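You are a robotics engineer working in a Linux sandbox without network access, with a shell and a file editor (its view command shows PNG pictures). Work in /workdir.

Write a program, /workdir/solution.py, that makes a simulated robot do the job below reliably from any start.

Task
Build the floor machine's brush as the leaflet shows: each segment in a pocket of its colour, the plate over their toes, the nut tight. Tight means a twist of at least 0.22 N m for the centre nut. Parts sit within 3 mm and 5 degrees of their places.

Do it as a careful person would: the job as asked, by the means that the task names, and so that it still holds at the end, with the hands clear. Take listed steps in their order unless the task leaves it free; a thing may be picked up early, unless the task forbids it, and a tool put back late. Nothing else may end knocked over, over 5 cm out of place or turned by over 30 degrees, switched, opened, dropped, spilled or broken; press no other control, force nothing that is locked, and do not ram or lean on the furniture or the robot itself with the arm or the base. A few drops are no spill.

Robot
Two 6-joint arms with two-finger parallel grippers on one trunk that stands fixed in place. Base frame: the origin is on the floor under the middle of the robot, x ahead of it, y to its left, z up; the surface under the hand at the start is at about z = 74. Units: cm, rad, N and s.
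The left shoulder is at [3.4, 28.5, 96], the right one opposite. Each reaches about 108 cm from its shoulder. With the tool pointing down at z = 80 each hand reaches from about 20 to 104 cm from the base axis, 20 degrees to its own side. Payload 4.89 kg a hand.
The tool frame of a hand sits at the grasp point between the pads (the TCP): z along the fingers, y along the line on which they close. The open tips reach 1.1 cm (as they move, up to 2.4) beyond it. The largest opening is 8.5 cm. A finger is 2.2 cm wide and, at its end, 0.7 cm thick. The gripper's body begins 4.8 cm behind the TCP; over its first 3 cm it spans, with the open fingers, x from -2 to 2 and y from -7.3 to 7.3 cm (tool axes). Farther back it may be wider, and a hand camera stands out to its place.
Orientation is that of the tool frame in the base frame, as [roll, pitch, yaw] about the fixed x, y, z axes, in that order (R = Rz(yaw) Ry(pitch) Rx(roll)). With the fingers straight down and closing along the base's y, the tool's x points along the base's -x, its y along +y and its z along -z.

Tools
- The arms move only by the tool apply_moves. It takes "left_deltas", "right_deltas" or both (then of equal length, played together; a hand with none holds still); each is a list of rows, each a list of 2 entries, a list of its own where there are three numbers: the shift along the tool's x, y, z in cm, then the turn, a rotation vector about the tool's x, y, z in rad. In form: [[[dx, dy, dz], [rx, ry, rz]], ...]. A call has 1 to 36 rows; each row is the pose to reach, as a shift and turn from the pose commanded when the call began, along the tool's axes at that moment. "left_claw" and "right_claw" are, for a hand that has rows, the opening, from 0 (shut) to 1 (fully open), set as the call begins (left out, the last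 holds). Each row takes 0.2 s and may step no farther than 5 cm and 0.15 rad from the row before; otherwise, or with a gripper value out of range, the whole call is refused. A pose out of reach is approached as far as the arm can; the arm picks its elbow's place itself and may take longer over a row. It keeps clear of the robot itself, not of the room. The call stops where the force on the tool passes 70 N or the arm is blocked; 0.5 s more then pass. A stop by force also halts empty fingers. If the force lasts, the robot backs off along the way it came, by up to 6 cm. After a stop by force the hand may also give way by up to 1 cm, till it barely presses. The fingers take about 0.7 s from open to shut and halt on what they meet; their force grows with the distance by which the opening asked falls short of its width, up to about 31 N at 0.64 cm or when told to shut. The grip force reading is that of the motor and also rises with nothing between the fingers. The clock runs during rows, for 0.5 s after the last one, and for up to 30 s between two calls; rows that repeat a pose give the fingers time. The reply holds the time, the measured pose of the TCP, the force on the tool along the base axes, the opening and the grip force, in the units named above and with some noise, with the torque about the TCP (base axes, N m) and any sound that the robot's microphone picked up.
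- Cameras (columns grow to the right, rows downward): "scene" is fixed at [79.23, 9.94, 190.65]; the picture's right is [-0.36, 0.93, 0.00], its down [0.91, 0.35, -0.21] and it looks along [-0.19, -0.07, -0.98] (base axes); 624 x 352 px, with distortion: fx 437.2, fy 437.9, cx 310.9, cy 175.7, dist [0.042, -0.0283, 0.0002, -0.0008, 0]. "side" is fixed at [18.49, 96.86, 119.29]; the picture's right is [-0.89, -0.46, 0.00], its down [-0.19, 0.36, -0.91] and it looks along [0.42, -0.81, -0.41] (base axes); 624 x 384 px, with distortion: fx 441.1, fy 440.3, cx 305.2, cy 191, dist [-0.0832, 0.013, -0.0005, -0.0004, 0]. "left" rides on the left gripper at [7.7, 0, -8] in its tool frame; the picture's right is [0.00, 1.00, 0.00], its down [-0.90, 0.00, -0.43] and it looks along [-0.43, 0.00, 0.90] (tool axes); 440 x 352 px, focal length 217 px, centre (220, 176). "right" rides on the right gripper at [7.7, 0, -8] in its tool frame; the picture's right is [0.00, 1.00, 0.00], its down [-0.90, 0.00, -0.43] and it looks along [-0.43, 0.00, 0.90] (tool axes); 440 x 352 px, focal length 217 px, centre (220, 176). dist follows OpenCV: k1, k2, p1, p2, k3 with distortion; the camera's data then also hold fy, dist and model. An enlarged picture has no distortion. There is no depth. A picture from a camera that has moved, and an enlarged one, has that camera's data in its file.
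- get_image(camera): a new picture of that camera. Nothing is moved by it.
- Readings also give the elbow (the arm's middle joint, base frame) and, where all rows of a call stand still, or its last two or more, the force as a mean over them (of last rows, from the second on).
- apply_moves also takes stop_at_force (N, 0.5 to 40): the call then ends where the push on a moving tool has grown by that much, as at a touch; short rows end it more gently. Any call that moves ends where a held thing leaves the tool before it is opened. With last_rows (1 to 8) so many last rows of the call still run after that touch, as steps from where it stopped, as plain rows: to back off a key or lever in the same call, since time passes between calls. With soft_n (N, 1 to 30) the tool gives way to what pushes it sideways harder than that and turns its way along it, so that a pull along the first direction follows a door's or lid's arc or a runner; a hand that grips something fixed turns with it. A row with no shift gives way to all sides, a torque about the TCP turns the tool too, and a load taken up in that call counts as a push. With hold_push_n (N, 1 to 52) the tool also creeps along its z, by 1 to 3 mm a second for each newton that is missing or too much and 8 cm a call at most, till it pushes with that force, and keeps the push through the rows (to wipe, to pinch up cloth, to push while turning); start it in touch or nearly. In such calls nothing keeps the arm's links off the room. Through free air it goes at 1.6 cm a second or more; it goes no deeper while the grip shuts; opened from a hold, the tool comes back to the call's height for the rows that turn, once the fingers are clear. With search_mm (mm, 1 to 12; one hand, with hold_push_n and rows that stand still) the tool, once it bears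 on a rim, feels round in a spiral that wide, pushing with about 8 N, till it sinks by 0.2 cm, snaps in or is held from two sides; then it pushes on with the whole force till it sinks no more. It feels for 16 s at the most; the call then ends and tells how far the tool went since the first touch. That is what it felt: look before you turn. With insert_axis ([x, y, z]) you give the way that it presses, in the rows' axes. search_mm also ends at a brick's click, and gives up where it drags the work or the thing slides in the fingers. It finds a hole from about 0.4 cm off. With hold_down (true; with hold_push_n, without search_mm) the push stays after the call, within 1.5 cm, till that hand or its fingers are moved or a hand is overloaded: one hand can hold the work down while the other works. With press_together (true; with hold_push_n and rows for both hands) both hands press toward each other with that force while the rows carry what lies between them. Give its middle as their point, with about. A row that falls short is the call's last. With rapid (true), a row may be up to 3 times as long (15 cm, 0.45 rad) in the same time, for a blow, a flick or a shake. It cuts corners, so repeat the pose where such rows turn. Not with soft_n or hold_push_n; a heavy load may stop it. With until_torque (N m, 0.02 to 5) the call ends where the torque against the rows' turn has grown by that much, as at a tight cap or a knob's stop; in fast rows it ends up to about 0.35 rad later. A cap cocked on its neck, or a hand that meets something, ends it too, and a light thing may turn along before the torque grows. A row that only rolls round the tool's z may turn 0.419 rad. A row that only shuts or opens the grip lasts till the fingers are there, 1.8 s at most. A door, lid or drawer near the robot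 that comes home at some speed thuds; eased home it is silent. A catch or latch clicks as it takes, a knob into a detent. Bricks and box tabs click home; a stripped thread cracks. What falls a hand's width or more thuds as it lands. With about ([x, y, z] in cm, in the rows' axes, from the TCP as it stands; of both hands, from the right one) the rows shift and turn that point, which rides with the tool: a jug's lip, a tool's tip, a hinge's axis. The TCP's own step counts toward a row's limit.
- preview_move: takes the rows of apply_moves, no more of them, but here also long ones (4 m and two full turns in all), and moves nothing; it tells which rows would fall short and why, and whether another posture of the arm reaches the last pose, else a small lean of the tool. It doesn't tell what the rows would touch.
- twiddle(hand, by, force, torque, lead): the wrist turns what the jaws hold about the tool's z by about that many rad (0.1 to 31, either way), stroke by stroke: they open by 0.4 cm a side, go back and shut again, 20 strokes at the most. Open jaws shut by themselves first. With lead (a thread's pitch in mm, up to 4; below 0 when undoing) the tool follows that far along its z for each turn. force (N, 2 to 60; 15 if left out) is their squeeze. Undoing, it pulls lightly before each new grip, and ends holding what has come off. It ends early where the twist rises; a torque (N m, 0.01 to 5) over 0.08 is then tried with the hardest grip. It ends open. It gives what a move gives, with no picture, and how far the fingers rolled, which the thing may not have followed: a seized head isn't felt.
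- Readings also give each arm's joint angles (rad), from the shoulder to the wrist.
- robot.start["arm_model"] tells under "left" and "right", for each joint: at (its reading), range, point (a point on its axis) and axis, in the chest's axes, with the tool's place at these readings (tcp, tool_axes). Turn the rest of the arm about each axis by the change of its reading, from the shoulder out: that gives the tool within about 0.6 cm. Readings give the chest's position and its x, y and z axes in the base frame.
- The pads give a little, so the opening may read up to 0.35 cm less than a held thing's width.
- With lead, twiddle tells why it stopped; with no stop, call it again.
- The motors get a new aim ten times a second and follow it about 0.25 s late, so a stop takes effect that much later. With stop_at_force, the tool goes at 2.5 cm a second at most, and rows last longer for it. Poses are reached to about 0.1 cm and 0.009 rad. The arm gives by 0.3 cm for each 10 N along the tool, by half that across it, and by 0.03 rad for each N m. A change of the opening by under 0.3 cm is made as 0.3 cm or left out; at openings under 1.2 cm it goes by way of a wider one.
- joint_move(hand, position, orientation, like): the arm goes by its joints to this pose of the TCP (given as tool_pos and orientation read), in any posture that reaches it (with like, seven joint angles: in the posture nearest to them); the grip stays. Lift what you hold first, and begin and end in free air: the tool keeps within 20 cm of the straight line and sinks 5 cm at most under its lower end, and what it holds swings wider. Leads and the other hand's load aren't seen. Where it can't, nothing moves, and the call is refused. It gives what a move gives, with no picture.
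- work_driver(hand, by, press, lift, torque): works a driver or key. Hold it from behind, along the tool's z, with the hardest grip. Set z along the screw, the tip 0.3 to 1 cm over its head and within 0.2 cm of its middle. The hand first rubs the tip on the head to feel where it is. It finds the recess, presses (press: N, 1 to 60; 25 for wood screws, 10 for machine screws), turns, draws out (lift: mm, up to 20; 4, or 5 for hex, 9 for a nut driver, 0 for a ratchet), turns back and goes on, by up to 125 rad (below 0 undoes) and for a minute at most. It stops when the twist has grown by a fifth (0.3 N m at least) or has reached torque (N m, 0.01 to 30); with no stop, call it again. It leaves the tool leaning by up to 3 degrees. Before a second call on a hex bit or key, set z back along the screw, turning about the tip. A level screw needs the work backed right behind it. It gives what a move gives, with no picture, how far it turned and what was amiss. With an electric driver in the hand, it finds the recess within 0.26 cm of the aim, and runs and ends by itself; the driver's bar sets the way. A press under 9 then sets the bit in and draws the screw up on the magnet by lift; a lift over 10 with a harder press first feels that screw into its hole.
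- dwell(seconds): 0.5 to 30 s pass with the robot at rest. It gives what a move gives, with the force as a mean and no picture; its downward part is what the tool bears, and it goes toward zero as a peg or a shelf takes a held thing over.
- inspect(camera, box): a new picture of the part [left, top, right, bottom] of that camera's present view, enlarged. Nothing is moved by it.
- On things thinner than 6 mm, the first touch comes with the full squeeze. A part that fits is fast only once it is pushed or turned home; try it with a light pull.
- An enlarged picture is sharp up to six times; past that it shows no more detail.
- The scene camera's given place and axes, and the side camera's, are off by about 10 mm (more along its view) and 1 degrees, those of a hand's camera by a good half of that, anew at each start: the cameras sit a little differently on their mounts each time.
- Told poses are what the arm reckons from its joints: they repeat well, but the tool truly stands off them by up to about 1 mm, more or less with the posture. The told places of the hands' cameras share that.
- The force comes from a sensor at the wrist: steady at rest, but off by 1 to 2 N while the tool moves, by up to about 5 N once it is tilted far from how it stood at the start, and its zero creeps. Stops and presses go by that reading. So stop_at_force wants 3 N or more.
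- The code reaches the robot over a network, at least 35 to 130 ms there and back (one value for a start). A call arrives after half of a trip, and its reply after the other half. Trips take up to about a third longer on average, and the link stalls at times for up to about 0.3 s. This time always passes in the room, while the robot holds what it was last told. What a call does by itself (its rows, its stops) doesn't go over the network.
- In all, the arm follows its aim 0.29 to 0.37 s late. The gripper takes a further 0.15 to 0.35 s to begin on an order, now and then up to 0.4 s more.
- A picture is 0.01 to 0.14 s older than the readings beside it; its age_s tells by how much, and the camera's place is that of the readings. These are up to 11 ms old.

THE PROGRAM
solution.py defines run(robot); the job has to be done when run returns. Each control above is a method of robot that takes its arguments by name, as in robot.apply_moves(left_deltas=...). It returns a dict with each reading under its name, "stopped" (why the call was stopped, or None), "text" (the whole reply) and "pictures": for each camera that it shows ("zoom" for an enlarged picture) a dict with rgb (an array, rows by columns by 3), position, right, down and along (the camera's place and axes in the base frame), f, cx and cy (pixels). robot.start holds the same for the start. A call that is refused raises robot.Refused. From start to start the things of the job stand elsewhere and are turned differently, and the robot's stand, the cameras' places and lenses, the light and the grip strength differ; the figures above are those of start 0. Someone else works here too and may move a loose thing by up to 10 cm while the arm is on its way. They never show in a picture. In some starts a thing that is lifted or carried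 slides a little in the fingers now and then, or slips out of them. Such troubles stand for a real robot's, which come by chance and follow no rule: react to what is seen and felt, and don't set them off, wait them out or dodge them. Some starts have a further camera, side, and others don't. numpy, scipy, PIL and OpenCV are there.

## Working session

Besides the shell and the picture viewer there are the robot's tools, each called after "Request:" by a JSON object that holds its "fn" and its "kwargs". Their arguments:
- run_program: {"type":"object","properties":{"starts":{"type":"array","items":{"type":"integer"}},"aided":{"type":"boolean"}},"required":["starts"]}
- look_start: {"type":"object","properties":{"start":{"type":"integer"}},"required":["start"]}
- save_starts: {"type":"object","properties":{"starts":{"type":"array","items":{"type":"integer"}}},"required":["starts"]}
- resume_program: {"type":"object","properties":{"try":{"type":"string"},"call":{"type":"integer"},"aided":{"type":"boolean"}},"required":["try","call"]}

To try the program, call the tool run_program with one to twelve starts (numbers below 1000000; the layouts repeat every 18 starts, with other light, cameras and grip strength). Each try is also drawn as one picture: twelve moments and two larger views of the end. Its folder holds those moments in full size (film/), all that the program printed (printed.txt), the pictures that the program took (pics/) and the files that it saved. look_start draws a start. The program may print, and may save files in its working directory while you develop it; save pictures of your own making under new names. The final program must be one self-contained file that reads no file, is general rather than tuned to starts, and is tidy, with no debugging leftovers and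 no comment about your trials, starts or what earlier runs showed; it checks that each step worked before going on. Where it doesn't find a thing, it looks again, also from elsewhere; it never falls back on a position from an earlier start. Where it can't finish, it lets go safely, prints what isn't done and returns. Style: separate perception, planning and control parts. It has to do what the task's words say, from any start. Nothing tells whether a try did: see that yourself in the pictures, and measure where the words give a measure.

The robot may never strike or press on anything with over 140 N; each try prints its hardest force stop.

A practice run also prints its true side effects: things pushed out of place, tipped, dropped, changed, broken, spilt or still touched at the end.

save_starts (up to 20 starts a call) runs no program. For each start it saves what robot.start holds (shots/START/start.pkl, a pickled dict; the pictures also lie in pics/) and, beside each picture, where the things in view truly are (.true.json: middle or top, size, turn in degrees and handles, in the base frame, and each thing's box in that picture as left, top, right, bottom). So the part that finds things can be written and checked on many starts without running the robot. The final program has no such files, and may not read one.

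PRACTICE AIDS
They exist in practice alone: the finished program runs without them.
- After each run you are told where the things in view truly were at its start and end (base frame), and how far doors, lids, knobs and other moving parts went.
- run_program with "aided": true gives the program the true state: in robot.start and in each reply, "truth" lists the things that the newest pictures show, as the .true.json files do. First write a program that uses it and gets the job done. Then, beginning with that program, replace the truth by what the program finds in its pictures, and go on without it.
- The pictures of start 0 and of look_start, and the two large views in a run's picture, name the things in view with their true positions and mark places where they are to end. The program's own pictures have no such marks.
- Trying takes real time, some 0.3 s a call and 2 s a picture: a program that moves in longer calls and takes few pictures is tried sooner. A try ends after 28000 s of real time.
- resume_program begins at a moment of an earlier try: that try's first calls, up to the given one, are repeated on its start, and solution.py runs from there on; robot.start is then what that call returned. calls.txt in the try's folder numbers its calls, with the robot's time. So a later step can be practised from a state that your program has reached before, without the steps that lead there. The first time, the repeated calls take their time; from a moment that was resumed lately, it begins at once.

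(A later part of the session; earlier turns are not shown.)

```bash
cd /workdir && wc src/*; head -c 29000 src/2_perception.py
```

```text
    70    213   1660 src/0_head.py
   146    708   5665 src/1_shapes.py
   602   3855  32012 src/2_perception.py
   567   3627  29569 src/3_planning.py
   128    600   5986 src/4_control.py
   547   2882  26788 src/5_job.py
  2060  11885 101680 total
# ======================================================================================
# Perception
# ======================================================================================

CELL = 0.25
WORK_AREA = (20.0, 125.0, -75.0, 75.0)
ON_TABLE = (3.0, 3.0, 0, 0, 0, 0.5)
SEGMENT_POINTS = np.array(list(itertools.product(np.linspace(-4, 4, 9), (-1, 1), (0.5, 2.5, 4.5))))
CAMERA = make_pose((7.7, 0, -7.95), (0, -0.4456, 0)) @ level_pose(0, 0, 0, math.pi / 2)


def ramp(values, low, high):
    return np.clip((values - low) / (high - low), 0, 1)


def log_colours(rgb):
    return np.log(cv2.GaussianBlur(rgb.astype(np.float32), (0, 0), 0.8) + 6)


def table_tint(rgb):
    """The table's log colour in a wide picture, where it is the one large green surface."""
    logs = log_colours(rgb).reshape(-1, 3)
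    green = logs[:, 1] - (logs[:, 0] + logs[:, 2]) / 2
    lit = (logs[:, 1] > math.log(45)) & (np.abs(logs[:, 0] - logs[:, 2]) < 0.5)
    return np.median(logs[lit & (green > np.percentile(green[lit], 92) - 0.05)], axis=0)


def material_maps(rgb, tint):
    """For each material, how surely (0 to 1) each pixel shows it.

    The plate's bore mirrors the table, so it is greener or darker than what surrounds it.
    """
    red, green, blue = np.moveaxis(log_colours(rgb) - tint.astype(np.float32), 2, 0)
    maps = {"red": ramp(red - green, 0.35, 0.85) * ramp(green - blue, 0.7, 0.4),
            "blue": ramp(blue - red, 0.2, 0.7),
            "brass": ramp(green - blue, 0.1, 0.5) * ramp(red - green, 0.0, 0.12) * ramp(red - green, 1.3, 0.9),
            "dark": ramp(green, -0.35, -0.85)}
    plain = ramp(np.abs(red - blue), 0.65, 0.35)
    greenness = green - (red + blue) / 2
    maps["table"] = ramp(greenness, -0.11, -0.02) * plain * ramp(green, -1.0, -0.65)
    maps["grey"] = (1 - maps["table"]) * (1 - maps["red"]) * (1 - maps["blue"])
    bore = 8 * greenness - green
    maps["bore"] = ramp(bore - cv2.GaussianBlur(bore, (0, 0), 14), 0.0, 0.2)
    return maps


def inset_map(mask):
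    """Each pixel's distance from the mask's edge or the picture's."""
    return cv2.distanceTransform(np.pad(mask[1:-1, 1:-1], 1), cv2.DIST_L2, 3)


class Picture:
    """One picture with its camera's geometry.

    `told` is the camera's pose as the robot gives it. The arm that took it sets `tool`, its hand's pose.
    """

    def __init__(self, shot, tint, mount):
        rgb, self.f = shot["rgb"], shot["f"]
        self.centre = np.array([shot["cx"], shot["cy"]]) - 0.5
        if shot.get("dist") is not None:
            lens = np.array([[self.f, 0, self.centre[0]], [0, shot.get("fy", self.f), self.centre[1]], [0, 0, 1]])
            ideal = lens.copy()
            ideal[1, 1] = self.f
            rgb = cv2.undistort(rgb, lens, np.asarray(shot["dist"], float), None, ideal)
        axes = np.column_stack([shot["right"], shot["down"], shot["along"]])
        self.told = make_pose(shot["position"], Rotation.from_matrix(axes).as_rotvec())
        self.pose, self.tool = self.told @ mount, None
        self.maps = material_maps(rgb, tint)
        self.inset = inset_map(np.ones(rgb.shape[:2], np.uint8))

    def cover(self, shapes, margin=0.0):
        """The pixels that these placed shapes cover."""
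        mask = np.zeros(self.inset.shape, np.uint8)
        for shape in shapes:
            depths = (shape.corners - self.pose[:3, 3]) @ self.pose[:3, 2] - 1
            ahead, behind = depths > 0, depths <= 0
            shares = (depths[ahead, None] / (depths[ahead, None] - depths[behind]))[..., None]
            cuts = shape.corners[ahead, None] * (1 - shares) + shape.corners[behind] * shares
            corners = np.vstack([shape.corners[ahead], cuts.reshape(-1, 3)])
            if len(corners):
                hull = cv2.convexHull(np.round(self.project(corners)).astype(np.int32))
                cv2.fillConvexPoly(mask, hull, 1)
                scale = self.pixels_per_cm(shape.corners[ahead].mean(axis=0))
                cv2.polylines(mask, [hull], True, 1, 1 + int(2 * margin * scale))
        return mask > 0

    def without(self, shapes, margin=0.25):
        """The picture less what these placed shapes cover."""
        rest = copy.copy(self)
        rest.inset = np.minimum(self.inset, inset_map(np.uint8(~self.cover(shapes, margin))))
        return rest

    def project(self, points, camera=None):
        local = transform(np.linalg.inv(self.pose if camera is None else camera), points)
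        return self.centre + self.f * local[..., :2] / np.maximum(local[..., 2:], 0.1)

    def shows(self, pixels, border=0):
        column, row = np.moveaxis(np.clip(pixels + 0.5, 0, np.array(self.inset.shape[::-1]) - 1).astype(int), -1, 0)
        return self.inset[row, column] > border

    def sample(self, image, pixels):
        """The image's values at a 2-d array of pixel places; 0 outside the picture."""
        return cv2.remap(image, np.clip(pixels, -9, 9999).astype(np.float32), None, cv2.INTER_LINEAR)

    def pixels_per_cm(self, point):
        return self.f / max((point - self.pose[:3, 3]) @ self.pose[:3, 2], 1.0)


class PlanView:
    """A picture laid out on a level plane; rows run along the base's x, columns along its y."""

    def __init__(self, picture, height):
        self.picture, self.height, self.origin = picture, height, np.array(WORK_AREA[::2])
        x, y = np.meshgrid(np.arange(*WORK_AREA[:2], CELL), np.arange(*WORK_AREA[2:], CELL), indexing="ij")
        self.points = np.dstack([x, y, np.full_like(x, height)])
        self.pixels = picture.project(self.points)
        self.seen = picture.shows(self.pixels).astype(np.float32)

    def __getitem__(self, material):
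        return self.picture.sample(self.picture.maps[material], self.pixels) * self.seen

    def ring_mean(self, image, inner, outer):
        """At each cell, the image's mean over the seen part of a ring around it, and that part's share."""
        steps = np.arange(-int(outer / CELL), int(outer / CELL) + 1) * CELL
        radii = np.hypot(*np.meshgrid(steps, steps))
        kernel = ((radii >= inner) & (radii <= outer)).astype(np.float32)
        total, share = (cv2.filter2D(layer, -1, kernel / kernel.sum(), borderType=cv2.BORDER_CONSTANT)
                        for layer in (image, self.seen))
        return total / np.maximum(share, 0.05), share

    def table_top(self):
        """The cells within the outline of all that is seen of the table."""
        mask = cv2.erode(np.uint8(self["table"] > 0.8), np.ones((7, 7), np.uint8))
        if mask.any():
            cv2.fillConvexPoly(mask, cv2.convexHull(cv2.findNonZero(mask)), 1)
        return mask > 0

    def silhouette(self, shapes, pose, corner=(0, 0), size=None):
        """The cells that a thing covers, in a window of the view."""
        mask, eye = np.zeros(size or self.seen.shape, np.uint8), self.picture.pose[:3, 3]
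        for shape in shapes:
            rays = transform(pose, shape.corners) - eye
            cast = eye[:2] + rays[:, :2] * (self.height - eye[2]) / np.minimum(rays[:, 2:], -1.0)
            cells = ((cast - self.origin) / CELL - corner)[:, ::-1]
            cv2.fillConvexPoly(mask, cv2.convexHull(np.round(cells * 16).astype(np.int32)), 1, shift=4)
        return mask


def best_cell(scores):
    return np.unravel_index(np.argmax(scores), scores.shape)


# ---- Fitting a thing's outline to the edges in pictures ----

def outline_samples(picture, shapes, pose):
    """Yields, for each shape, visible points on its outline (in the thing's frame) and their outward normals."""
    eye = relative(pose, picture.pose)[:3, 3]
    shapes = [shape for shape in shapes
              if not shape.facing or shape.facing * unit(eye - shape.corners[0])[2] > 0.15]
    pixels = [picture.project(transform(pose, shape.corners)).astype(np.float32) for shape in shapes]
    hulls = [cv2.convexHull(corners, returnPoints=False).ravel() for corners in pixels]
    scale = picture.pixels_per_cm(pose[:3, 3])
    sides = []
    for corners, hull in zip(pixels, hulls):
        along = corners[np.roll(hull, -1)] - corners[hull]
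        normals = along[:, ::-1] * (1, -1) / np.maximum(np.linalg.norm(along, axis=1, keepdims=True), 1e-6)
        sides.append((normals, np.sum(normals * corners[hull], axis=1), np.linalg.norm(along, axis=1)))
    for index, (shape, hull) in enumerate(zip(shapes, hulls)):
        if len(hull) < 3:
            continue
        normals, _, lengths = sides[index]
        ends = np.cumsum(lengths)
        places = np.linspace(0, ends[-1], int(np.clip(ends[-1] / max(2.5, 0.12 * scale), 12, 300)), endpoint=False)
        side = np.searchsorted(ends, places, side="right")
        part = (1 - (ends[side] - places) / lengths[side])[:, None]
        points = shape.corners[hull[side]] * (1 - part) + shape.corners[np.roll(hull, -1)[side]] * part
        spots = picture.project(transform(pose, points))
        keep = picture.shows(spots, 4)
        for other, (other_normals, offsets, _) in zip(shapes, sides):
            if other is not shape and other.name not in ("rim", "body"):
                margin = 1 + scale * (other.sigma if other.sigma > shape.sigma else 0)
                keep &= np.max(spots @ other_normals.T - offsets, axis=1) > margin
        if keep.any():
            yield shape, points[keep], normals[side][keep]


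def find_edges(picture, shape, spots, normals, reach):
    """How far out along each normal the shape's edge lies (pixels), and whether one was found."""
    step, span = 0.5, 5
    offsets = np.arange(-int(reach / step) - span, int(reach / step) + span + 1) * step
    lines = spots[:, None] + normals[:, None] * offsets[None, :, None]
    inside = picture.sample(picture.maps[shape.inside], lines)
    outside = picture.sample(picture.maps[shape.outside], lines) if shape.outside else 1 - inside
    kernel = np.r_[np.ones(span), 0, -np.ones(span)].astype(np.float32)[None] / (2 * span)
    response = cv2.filter2D((inside - outside) * picture.shows(lines), -1, kernel)[:, span - 1:1 - span]
    offsets = offsets[span - 1:1 - span]
    peak = 1 + np.argmax((response * (1 - 0.3 * (offsets / reach) ** 2))[:, 1:-1], axis=1)
    before, here, after = (response[np.arange(len(spots)), peak + k] for k in (-1, 0, 1))
    fraction = np.clip(0.5 * (after - before) / np.maximum(2 * here - before - after, 1e-4), -1, 1)
    return offsets[peak] + step * fraction, here > (0.52 if shape.outside == "table" else 0.35)


@dataclass
class Fit:
    """A fitted pose; for each shape, how many outline points were looked for and how many agree."""

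    pose: np.ndarray
    sought: dict
    agreed: dict

    def support(self, *names):
        """The share of these shapes' visible outline that lies on edges of the picture."""
        sought, agreed = (sum(n for name, n in counts.items() if name.startswith(names))
                          for counts in (self.sought, self.agreed))
        return agreed / max(sought, 8)


def fit_outline(pictures, shapes, guess, freedom, reach=1.0):
    """Moves a thing from `guess` till its outline lies on the pictures' edges, sought within `reach`.

    `freedom` is the expected error of the guess along and about the thing's axes; 0 holds one fixed.
    """
    free = np.flatnonzero(freedom)
    prior = np.diag(1 / np.asarray(freedom, float)[free] ** 2)
    change = np.zeros(6)

    def moved(by):
        return guess @ make_pose(by[:3], by[3:])

    for width in reach * np.array([1, 1, 0.6, 0.35, 0.2, 0.12, 0.12]):
        pose, nudged = moved(change), [moved(change + 1e-4 * np.eye(6)[axis]) for axis in free]
        normal_matrix, gradient = prior.copy(), -prior @ change[free]
        sought, agreed = {}, {}
        for picture in pictures:
            for shape, points, normals in outline_samples(picture, shapes, pose):
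                world = transform(pose, points)
                spots, scale = picture.project(world), picture.pixels_per_cm(world.mean(axis=0))
                sigma = math.hypot(shape.sigma * scale, 0.3)
                window = max(width * scale, 2.5 * sigma, 3.0)
                misses, found = find_edges(picture, shape, spots, normals, window)
                slopes = np.column_stack([np.sum((picture.project(transform(other, points)) - spots) * normals, axis=1)
                                          for other in nudged]) / 1e-4
                weights = found / (1 + (misses / max(0.35 * window, sigma)) ** 2) ** 2 / sigma ** 2
                normal_matrix += slopes.T @ (slopes * weights[:, None])
                gradient += slopes.T @ (weights * misses)
                close = found & (np.abs(misses) < max(2 * sigma, 0.08 * scale, 1.2))
                sought[shape.name] = sought.get(shape.name, 0) + len(points)
                agreed[shape.name] = agreed.get(shape.name, 0) + int(close.sum())
        change[free] += np.linalg.solve(normal_matrix, gradient)
    return Fit(moved(change), sought, agreed)


# ---- Finding things ----

def find_disc(picture, height):
    """The disc's pose, roughly: a large round patch on the table with red and blue spokes. Or None."""
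    view = PlanView(picture, height)
    table = view["table"]
    within, share = view.ring_mean(table, 0, DISC_RADIUS - 0.5)
    beside, _ = view.ring_mean(table, DISC_RADIUS + 0.5, DISC_RADIUS + 2)
    scores = (beside - 4 * within) * (share > 0.6)
    cell = best_cell(scores)
    offsets = view.points[..., :2] - view.points[cell][:2]
    spokes = np.abs(np.linalg.norm(offsets, axis=2) - MARK_RADIUS) < 2.5
    angles = np.arctan2(offsets[spokes][:, 1], offsets[spokes][:, 0])
    wave = np.mean((view["red"] - view["blue"])[spokes] * np.exp(4j * angles))
    if scores[cell] < 0.3 or abs(wave) < 0.04:
        return None
    return level_pose(*view.points[cell], np.angle(wave) / 4)


def find_leaflet(pictures, table):
    """The leaflet's pose, from where its lower edge and sides stand out against the table. Or None."""
    lower = [((0, v, 0), (-1, 0, 0)) for v in np.linspace(-19, 19, 10)]
    sides = [((u * LEAFLET_SLANT, side * LEAFLET_HALF_WIDTH, u * LEAFLET_HEIGHT), (0, side, 0))
             for u in np.linspace(0.04, 0.3, 5) for side in (-1, 1)]
    points, outward = (np.array(column, float) for column in zip(*lower, *sides))
    places = np.array(list(itertools.product(np.arange(55, 120, 1.0), np.arange(-45, 45, 1.0), [table])))
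    best, best_score = None, 0.45
    for yaw in np.radians(np.arange(-24, 25, 4)):
        turn, edges = level_pose(0, 0, 0, yaw), 0.0
        for picture in pictures:
            inner, outer = (picture.project(places[:, None] + transform(turn, points + 1.2 * way * outward))
                            for way in (-1, 1))
            edges = np.maximum(edges, picture.sample(1 - picture.maps["table"] - picture.maps["dark"], inner)
                               * picture.sample(picture.maps["table"], outer))
        scores = edges.mean(axis=1)
        if scores.max() > best_score:
            best, best_score = level_pose(*places[scores.argmax()], yaw), scores.max()
    return None if best is None else fit_outline(pictures, [LEAFLET_BOARD], best, (2, 2, 0, 0, 0, 0.1), 2.0).pose


def find_plate(picture, floor):
    """The plate, if it shows: a grey round patch of its size with table all round it."""
    view = PlanView(picture, floor + 0.3)
    within, share = view.ring_mean(view["grey"], 0, PLATE_RADIUS - 0.4)
    beside, _ = view.ring_mean(view["table"], PLATE_RADIUS + 0.3, PLATE_RADIUS + 1.3)
    scores = (beside - 3 * (1 - within)) * (share > 0.9)
    cell = best_cell(scores)
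    if scores[cell] < 0.3:
        return []
    fit = fit_outline([picture], [PLATE_RIM], level_pose(*view.points[cell][:2], floor), (2, 2, 0, 0, 0, 0))
    return [Part("plate", fit.pose, fit.support("rim") + scores[cell])] if fit.support("rim") > 0.5 else []


def find_nut(picture, floor):
    """The nut, if it shows: a brass ring in a small dark body."""
    view = PlanView(picture, floor + NUT_HEIGHT)
    brass, _ = view.ring_mean(view["brass"], 0, BRASS_RADIUS + 0.1)
    body, share = view.ring_mean(view["grey"] * (1 - view["brass"]), 0.9, 1.5)
    dark, _ = view.ring_mean(view["dark"], 0.9, 1.5)
    beside, _ = view.ring_mean(view["table"] + view["red"] + view["blue"], 3.0, 4.0)
    scores = brass * body * (0.3 + dark) * ramp(beside, 0.3, 0.7) * (share > 0.9)
    cell = best_cell(scores)
    if scores[cell] < 0.04:
        return []
    fit = fit_outline([picture], shapes_of("nut"), level_pose(*view.points[cell][:2], floor), (1, 1, 0, 0, 0, 0), 0.5)
    rating = fit.support("body") + scores[cell]
    return [Part("nut", fit.pose, rating)] if fit.support("body") > 0.3 and rating > 0.8 else []


def rough_segments(view, blob, cell, shapes, floor):
    """The two poses near this cell in which a segment best covers the blob and little beside it."""
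    half, slack = 36, 12
    wide = half + slack
    window = np.pad(view.seen * (2.0 * blob - 1), wide)[cell[0]:cell[0] + 2 * wide + 1, cell[1]:cell[1] + 2 * wide + 1]
    tries = []
    for yaw in np.arange(12) * math.pi / 12:
        pose = level_pose(*view.points[cell][:2], floor, yaw)
        cover = view.silhouette(shapes, pose, np.array(cell) - half, (2 * half + 1,) * 2).astype(np.float32)
        template = 1.4 * cover - 0.4 * cv2.dilate(cover, np.ones((7, 7), np.uint8))
        scores = cv2.matchTemplate(window.astype(np.float32), template, cv2.TM_CCORR)
        tries.append((scores.max(), shifted(pose, (*(np.array(best_cell(scores)) - slack) * CELL, 0))))
    first, *others = [pose for _, pose in sorted(tries, key=lambda entry: -entry[0])]
    return first, next(pose for pose in others if abs(wrap(yaw_of(pose) - yaw_of(first), math.pi)) > 0.6)


def rate_segment(view, blob, colour, guess):
    """The segment fitted from this guess and rated by its cover and edges, or None if the picture belies it."""
    shapes = segment_shapes(colour)
    fit = fit_outline([view.picture], shapes, guess, ON_TABLE, 1.2)
    cover = view.silhouette(shapes, fit.pose)
    halo = cv2.dilate(cover, np.ones((7, 7), np.uint8))
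    overlap = np.sum(cover & blob) / max(np.sum((cover | (blob & halo)) * view.seen), 1)
    in_view = np.mean(view.picture.shows(view.picture.project(transform(fit.pose, SEGMENT_POINTS))))
    rating = overlap + 0.3 * fit.support("block", "toe") + 0.5 * in_view
    return Part(colour, fit.pose, rating) if rating > 1.33 and in_view > 0.6 else None


def find_segments(picture, colour, floor):
    """The upright segments of this colour, fitted to the thickest places of its patches."""
    view = PlanView(picture, floor + 2)
    blob = cv2.morphologyEx((view[colour] > 0.5).astype(np.uint8), cv2.MORPH_CLOSE, np.ones((3, 3), np.uint8))
    labels, stats = cv2.connectedComponentsWithStats(blob)[1:3]
    blob &= stats[labels, cv2.CC_STAT_AREA] * CELL ** 2 < 250
    near_table, _ = view.ring_mean(view["table"], 4, 16)
    thickness = cv2.distanceTransform(blob, cv2.DIST_L2, 3) * CELL * (near_table > 0.15)
    rated = []
    for _ in range(14):
        cell = best_cell(thickness)
        if thickness[cell] < 1.05:
            break
        for rough in rough_segments(view, blob, cell, segment_shapes(colour), floor):
            rated += filter(None, (rate_segment(view, blob, colour, guess)
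                                   for guess in (rough, rough @ level_pose(2 * BLOCK_MIDDLE, 0, 0, math.pi))))
        cv2.circle(thickness, (int(cell[1]), int(cell[0])), int(4.5 / CELL), 0, -1)
    found, taken = [], np.zeros_like(blob)
    for part in sorted(rated, key=lambda part: -part.rating):
        cover = view.silhouette(segment_shapes(colour), part.pose)
        if np.sum(cover & taken) < 0.3 * np.sum(cover):
            found.append(part)
            taken |= cover
    return found


def find_parts(picture, kind, floor):
    if kind in COLOURS:
        return find_segments(picture, kind, floor)
    return (find_plate if kind == "plate" else find_nut)(picture, floor)


def is_gone(picture, part):
    """Whether the picture shows bare table where the part should be."""
    pixels = picture.project(part.middle + cylinder(1.2, 0.0, sides=8))[None]
    return bool(picture.shows(pixels, 3).all() and picture.sample(picture.maps["table"], pixels).min() > 0.6)


# ---- Finding a part that may lie anyhow ----

def tumbled_shapes(kind):
    """The shapes by which a part is known whatever lies behind it; the first has its material."""
    return [replace(shape, outside=None) for shape in shapes_of(kind)] + [PLATE_HOLE] * (kind == "plate")


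class Evidence:
    """What one picture tells of a lost part.

    It speaks for a place that shows the part's material where nothing known accounts for that, and
    against a place that shows something else and is not screened by a known thing. On the disc, only
    its brass tells the nut from other grey things.
    """

    def __init__(self, picture, kind, known):
        material = tumbled_shapes(kind)[0].inside
        expected, self.screen = np.zeros((2, *picture.inset.shape), np.float32)
        for shape in sorted(known, key=lambda shape: (round(shape.corners[:, 2].max()), shape.inside == material)):
            alike = shape.inside == material or kind == "nut"
            cover = picture.cover([shape], 0.35 * alike)
            expected[cover], self.screen[cover] = alike, shape.corners[:, 2].max()
        shown, visible = picture.maps[material], picture.inset > 0
        self.pro = cv2.morphologyEx(shown * (1 - expected) * visible, cv2.MORPH_OPEN, np.ones((3, 3), np.uint8))
        self.con = (1 - shown) * visible
        if kind == "nut":
            self.pro += 6 * ramp(picture.maps["brass"], 0.5, 0.9) * visible
            self.con *= 1 - picture.maps["dark"]
        self.picture = picture.without([shape for shape in known if shape.inside == material and kind in COLOURS])
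        self.blurred = np.dstack([*(cv2.GaussianBlur(layer, (0, 0), 2) for layer in (self.pro, self.con)), self.screen])

    def weigh(self, points):
        """From -1 to 1, how well the part could be at each of a 2-d array of points."""
        pro, con, screen = np.moveaxis(self.picture.sample(self.blurred, self.picture.project(points)), -1, 0)
        return pro - con * (points[..., 2] > screen - 0.3)

    def rays(self, around, random, count=24):
        """The directions of some lines of sight that speak for the part near this point."""
        picture = self.picture
        pixels = np.argwhere(self.pro > 0.5)[:, ::-1]
        pixels = pixels[np.linalg.norm(pixels - picture.project(around), axis=1) < 7 * picture.pixels_per_cm(around)]
        pixels = random.permutation(pixels)[:count]
        return np.column_stack([(pixels - picture.centre) / picture.f, np.ones(len(pixels))]) @ picture.pose[:3, :3].T

    def rate(self, part):
        """How much of what speaks for the part there it covers, less what speaks against it, up to 1."""
        cover = self.picture.cover(part.shapes)
        nearby = self.pro[self.picture.cover(part.shapes, 1.2)].sum()
        against = self.con[cover & (self.screen < part.middle[2] + 0.3)].sum()
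        return (self.pro[cover].sum() - against) / max(nearby, 0.25 * cover.sum(), 1)

    def area_over(self, disc):
        """The area on and close to the disc that speaks for the part, in square cm."""
        cover = self.picture.cover(placed(disc_shapes()[:1], disc), 2.0)
        return self.pro[cover].sum() / self.picture.pixels_per_cm(disc[:3, 3] + 3 * UP) ** 2

    def spots(self, floor, disc):
        """The two places on the table or the disc that speak most for the part."""
        view = PlanView(self.picture, floor + 2)
        on_disc = np.linalg.norm(view.points - disc[:3, 3], axis=2) < DISC_RADIUS
        pro = self.picture.sample(self.pro, view.pixels) * (view.table_top() | on_disc)
        scores = np.multiply(*view.ring_mean(pro, 0, 1.3)) + 0.3 * view.ring_mean(pro, 0, 3.5)[0]
        found = []
        while len(found) < 2 and scores.max() > 0.6:
            found.append(view.points[best_cell(scores)])
            scores[np.linalg.norm(view.points - found[-1], axis=2) < 7] = 0
        return found


def sift_poses(evidences, kind, around, floor, random):
    """A few unlike poses near a point that suit the evidence best, found by many random descents at once."""
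    middle = middle_of(kind)
    corners = np.vstack([shape.corners for shape in shapes_of(kind)]) - middle
    ends = corners[random.integers(len(corners), size=(2, 48))]
    points = 0.94 * np.vstack([corners[::math.ceil(len(corners) / 24)], 0.7 * ends[0] + 0.3 * ends[1]])

    half = np.quantile(np.abs(corners), 0.8, axis=0)
    sights = [(evidence.picture.pose[:3, 3], ray) for evidence in evidences for ray in evidence.rays(around, random)]
    if not sights:
        return []
    eyes, rays = np.transpose(sights, (1, 0, 2))

    def score(turns, places):
        axes = turns.as_matrix()
        spread = points @ axes.transpose(0, 2, 1) + places[:, None]
        suited = np.mean([evidence.weigh(spread) for evidence in evidences], axis=(0, 2))
        slopes = rays @ axes + 1e-9
        passing, within = (places[:, None] - eyes) @ axes / slopes, half / np.abs(slopes)
        missed = (passing - within).max(axis=2) - (passing + within).min(axis=2)
        covered = np.mean(1 / (1 + np.maximum(missed, 0)), axis=1)
        return suited + covered - 0.5 * np.maximum(floor - spread[..., 2].min(axis=1), 0)

    turns = Rotation.from_quat(random.normal(size=(2400, 4)))
    places = around + random.normal(size=(len(turns), 3)) * 2.5
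    scores = score(turns, places)
    for stride in np.geomspace(1.6, 0.15, 48):
        steps = random.normal(size=(2, len(scores), 3)) * stride
        new_turns, new_places = Rotation.from_rotvec(0.25 * steps[0]) * turns, places + 0.6 * steps[1]
        new_scores = score(new_turns, new_places)
        better = new_scores > scores
        scores = np.maximum(scores, new_scores)
        keep = np.argsort(-scores)[:math.ceil(0.93 * len(scores))]
        turns = Rotation.from_quat(np.where(better[:, None], new_turns.as_quat(), turns.as_quat())[keep])
        places, scores = np.where(better[:, None], new_places, places)[keep], scores[keep]
    poses, axes = [], slice(0 if kind in COLOURS else 2, 3)
    for turn, place in zip(turns.as_rotvec(), places):
        pose = make_pose(place, turn)
        near = [other for other in poses if spacing(other, pose) <= 1]
        if all(np.abs(np.diag(relative(other, pose))[axes]).min() < 0.95 for other in near):
            poses.append(pose)
    flips = math.pi * np.vstack([np.zeros(3), np.eye(3)])[:4 if kind in COLOURS else 2]
    return [pose @ make_pose(turn=flip) @ make_pose(-middle) for pose in poses[:4] for flip in flips]


def ring_poses(pictures, around):
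    """Upright, leaning and lying poses of the nut, each placed so that the rings in view fall on brass."""
    grid = around + np.mgrid[-6:6:0.25, -6:6:0.25, -3:7:0.25].reshape(3, 48, -1).transpose(1, 2, 0)
    brass = [cv2.GaussianBlur(picture.maps["brass"] * (picture.inset > 0), (0, 0), 2) for picture in pictures]
    poses = []
    for lean in (np.zeros(3), *cylinder(0.6, 0, sides=6), *cylinder(math.pi / 2, 0, sides=20)[:10]):
        half, scores = make_pose(turn=lean)[:3, 2] * NUT_HEIGHT / 2, 0
        for picture, image in zip(pictures, brass):
            near_face = half * np.sign(half @ (picture.pose[:3, 3] - around))
            scores = scores + picture.sample(image, picture.project(grid + near_face))
        poses.append(make_pose(grid[best_cell(scores)] - half, lean))
    return poses


def fit_tumbled(evidences, kind, guess, floor):
    """The part fitted to several pictures with all six freedoms, and rated by its cover, edges and footing."""
    pictures, shapes = [evidence.picture for evidence in evidences], tumbled_shapes(kind)
    fit = fit_outline(pictures, shapes, guess, (1, 1, 1, 0.3, 0.3, 0.3), 0.8)
    part = Part(kind, fit.pose, surveyed=True, fallen=True)
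    edges = 0.3 * fit.support("block", "toe", "hole") + 0.6 * fit.support("ring")
    sunk = max(floor - min(shape.corners[:, 2].min() for shape in part.shapes), 0)
    part.rating = np.mean([evidence.rate(part) for evidence in evidences]) + edges - 0.2 * sunk
    return part


def orient_nut(pictures, pose):
    """The nut in this pose or turned over. Its collar sets the lobed body off from the rings' middle."""
    turn_over = make_pose((0, 0, NUT_HEIGHT), (math.pi, 0, 0))
    pose = pose @ turn_over if pose[2, 2] < 0 else pose
    body = fit_outline(pictures, [NUT_BODY], pose, (0.3, 0.3, 0.3, 0, 0, 0), 0.4).pose
    return pose @ turn_over if relative(pose, body)[2, 3] < -0.65 * COLLAR_HEIGHT else pose


def locate_part(evidences, kind, around, floor):
    """The part that several pictures show near a point, however it lies. Or None.

    The random search may miss, so it is made anew while its best find is neither good nor plainly bad.
    """
    pictures, random = [evidence.picture for evidence in evidences], np.random.default_rng(0)
    least
```

```bash
cd /workdir && tail -c 3100 src/2_perception.py; cat src/4_control.py
```

```text
andom = [evidence.picture for evidence in evidences], np.random.default_rng(0)
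    least = {"plate": 0.75, "nut": 0.45}.get(kind, 0.6)
    guesses = ring_poses(pictures, around) if kind == "nut" else []
    parts = [fit_tumbled(evidences, kind, guess, floor) for guess in guesses]
    for _ in range(6):
        guesses = sift_poses(evidences, kind, around, floor, random)
        parts += [fit_tumbled(evidences, kind, guess, floor) for guess in guesses]
        best = max(parts, key=lambda part: part.rating, default=None)
        if best is None or not -0.15 < best.rating - least < 0.4:
            break
    if best is None or best.rating < least:
        return None
    if kind == "nut":
        best.pose = orient_nut(pictures, best.pose)
    return best


# ---- Measuring closely ----

def calibrate_camera(pictures, discs):
    """A hand camera's true pose in its told frame, from pictures of the empty disc and its rough pose in each.

    Returns that pose, the disc's pose, and the remaining misfit in pixels.
    """
    marks = np.array([mark_shape(pocket).corners.mean(axis=0) for pocket in POCKETS])
    sightings = []
    for picture, disc in zip(pictures, discs):
        fit = fit_outline([picture], disc_shapes(), disc, (2, 2, 2, 0.03, 0.03, 0.2), 1.0)
        fit = fit_outline([picture], disc_shapes()[1:], fit.pose, (1, 1, 1, 0.03, 0.03, 0.1), 0.3)
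        seen = marks[[fit.support(f"mark {pocket}") > 0.6 for pocket in POCKETS]]
        sightings.append((picture, seen, picture.project(transform(fit.pose, seen))))

    def unpack(values):
        return make_pose(values[:3], values[3:6]), discs[0] @ level_pose(*values[6:])

    def misses(values):
        mount, disc = unpack(values)
        errors = [(picture.project(transform(disc, seen), picture.told @ mount) - pixels).ravel()
                  for picture, seen, pixels in sightings]
        return np.concatenate([*errors, 0.3 * values[:3] / 0.6, 0.3 * values[3:6] / 0.01])

    result = least_squares(misses, np.zeros(10))
    enough = sum(len(seen) >= 4 for _, seen, _ in sightings) >= 4
    return (*unpack(result.x), float(np.std(result.fun)) if enough else math.inf)


def match_readings(pairs):
    """From pairs of a camera's told pose and its tool's told place, how the two hang together.

    Returns the camera's told pose on the tool, and the level shift that the tool's places lack.
    """
    hands = [camera @ np.linalg.inv(CAMERA) for camera, _ in pairs]
    slopes = np.vstack([np.hstack([hand[:3, :3], np.eye(3, 2)]) for hand in hands])
    misses = np.concatenate([hand[:3, 3] - place for hand, (_, place) in zip(hands, pairs)])
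    shifts = np.linalg.solve(slopes.T @ slopes + 0.01 * np.eye(5), slopes.T @ misses)
    return shifted(CAMERA, shifts[:3]), np.r_[shifts[3:], 0]


def fit_held(picture, kind, guess, freedom):
    """Fits a part in the hand to what shows of it there: a segment's near end, the plate's hole, the nut's ring."""
    shapes = {"plate": [PLATE_HOLE], "nut": NUT_RINGS}.get(kind) or segment_shapes(kind)
    return fit_outline([picture], shapes, guess, freedom, 0.5)


# ======================================================================================
# Control
# ======================================================================================

STILL = [[0.0, 0.0, 0.0], [0.0, 0.0, 0.0]]


class Arm:
    """One arm with its gripper and camera. `load` is the part in the hand, posed in the tool's frame."""

    def __init__(self, robot, side):
        self.robot, self.side, self.readings = robot, side, dict(robot.start)
        self.mount, self.offset, self.pairs = np.eye(4), np.zeros(3), []
        self.load, self.load_width = None, 0.0
        self.tint = table_tint(robot.start["pictures"][side]["rgb"])

    @property
    def pose(self):
        """The tool's pose, in the frame in which its camera measures."""
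        turn = Rotation.from_euler("xyz", self.readings[f"{self.side}_orientation"]).as_rotvec()
        return make_pose(self.offset + self.readings[f"{self.side}_tool_pos"], turn)

    @property
    def width(self):
        return self.readings[f"{self.side}_width"]

    @property
    def balls(self):
        return hand_balls(self.width, self.load)

    def look(self, window=None):
        """A picture from the hand's camera, of the whole view or of a window in it, less the gripper."""
        if window is None:
            shot = self.robot.get_image(camera=self.side)["pictures"][self.side]
        else:
            shot = self.robot.inspect(camera=self.side, box=window)["pictures"]["zoom"]
        picture = Picture(shot, self.tint, self.mount)
        self.pairs.append((picture.told, self.readings[f"{self.side}_tool_pos"]))
        camera, self.offset = match_readings(self.pairs)
        picture.tool = picture.told @ np.linalg.inv(camera)
        return picture.without(placed(hand_shapes(self.width), picture.tool), 0.1)

    def send(self, rows, **options):
        """Plays rows; returns why they were stopped, or None."""
        reply = self.robot.apply_moves(**{f"{self.side}_deltas": rows}, **options)
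        self.readings.update(reply)
        if self.load is not None:
            self.check_hold()
        return reply["stopped"]

    def check_hold(self):
        """The fingers close further when a segment slides off its block, and right up when a part is gone."""
        closed_by, self.load_width = self.load_width - self.width, self.width
        if self.width < 1.0:
            kind, self.load = self.load.kind, None
            raise Setback("it slipped out of the fingers", (kind, self.pose[:3, 3]))
        if closed_by > (0.2 if self.load.is_segment else 0.6):
            raise Setback("it has slid in the fingers")

    def play(self, poses, **options):
        start = self.pose
        steps = [relative(start, pose) for pose in poses]
        return self.send([[step[:3, 3].tolist(), turn_of(step).tolist()] for step in steps], **options)

    def claw(self, opening):
        return {} if opening is None else {f"{self.side}_claw": min(opening / FULL_OPENING, 1.0)}

    def follow(self, poses, opening=None):
        """Moves through free air and comes to rest at the last pose."""
        while poses:
            count = 34 if all(angle_between(self.pose, pose) < 2.4 for pose in poses[:34]) else 18
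            batch, poses = poses[:count], poses[count:]
            stopped = self.play(batch + batch[-1:] * 2, **self.claw(opening))
            if stopped or np.linalg.norm(self.pose[:3, 3] - batch[-1][:3, 3]) > 1.0:
                raise Setback(f"the {self.side} arm did not get there ({stopped})")

    def line(self, goal, stride):
        start = self.pose
        step = relative(start, goal)
        rows = math.ceil(np.clip(max(np.linalg.norm(step[:3, 3]) / stride, angle_between(start, goal) / 0.1), 1, 34))
        shares = np.arange(1, rows + 1) / rows
        return [start @ make_pose(share * step[:3, 3], share * turn_of(step)) for share in shares]

    def shift_to(self, goal, stride=2.5, opening=None):
        self.follow(self.line(goal, stride), opening)

    def feel_to(self, goal, force, stride):
        """Goes toward the goal till it meets this force; returns whether it did."""
        return bool(self.play(self.line(goal, stride), stop_at_force=force))

    def lower(self, goal, force, slow_from=1.5):
        """Goes down to the goal and a little past it, slowly at the end; returns whether it met this force."""
        return (self.feel_to(shifted(goal, slow_from * UP), max(force, 6), 0.4)
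                or self.feel_to(shifted(goal, -0.8 * UP), force, 0.15))

    def feel_for_hole(self, force, radius_mm):
        """Presses straight down and feels round in a spiral till the part sinks in."""
        down = (self.pose[:3, :3].T @ -UP).tolist()
        self.send([STILL] * 20, hold_push_n=force, search_mm=radius_mm, insert_axis=down)

    def drag(self, shift, force):
        """Moves by a level shift, bearing down with this force."""
        self.play(self.line(shifted(self.pose, shift), 0.2), hold_push_n=force)

    def set_fingers(self, opening):
        self.send([STILL] * 5, **self.claw(opening))

    def take(self, grip):
        """Shuts the fingers; returns whether they hold something as wide as the grip expects."""
        self.set_fingers(0)
        if abs(self.width - grip.width) > (0.45 if grip.suits_assembly else 0.7):
            return False
        self.load, self.load_width = Part(grip.kind, np.linalg.inv(grip.held)), self.width
        return True

    def release(self):
        self.load = None
        self.set_fingers(self.width + 1.3)

    def twist(self, by, torque):
        """Screws the nut by that angle; returns how far the fingers rolled and whether the torque was met."""
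        self.load = None
        reply = self.robot.twiddle(hand=self.side, by=by, force=15, torque=torque,
                                   lead=math.copysign(THREAD_PITCH_MM, by))
        self.readings.update(reply)
        return abs(reply.get("fingers rolled", 0.0)), "torque" in (reply["stopped"] or "")
```

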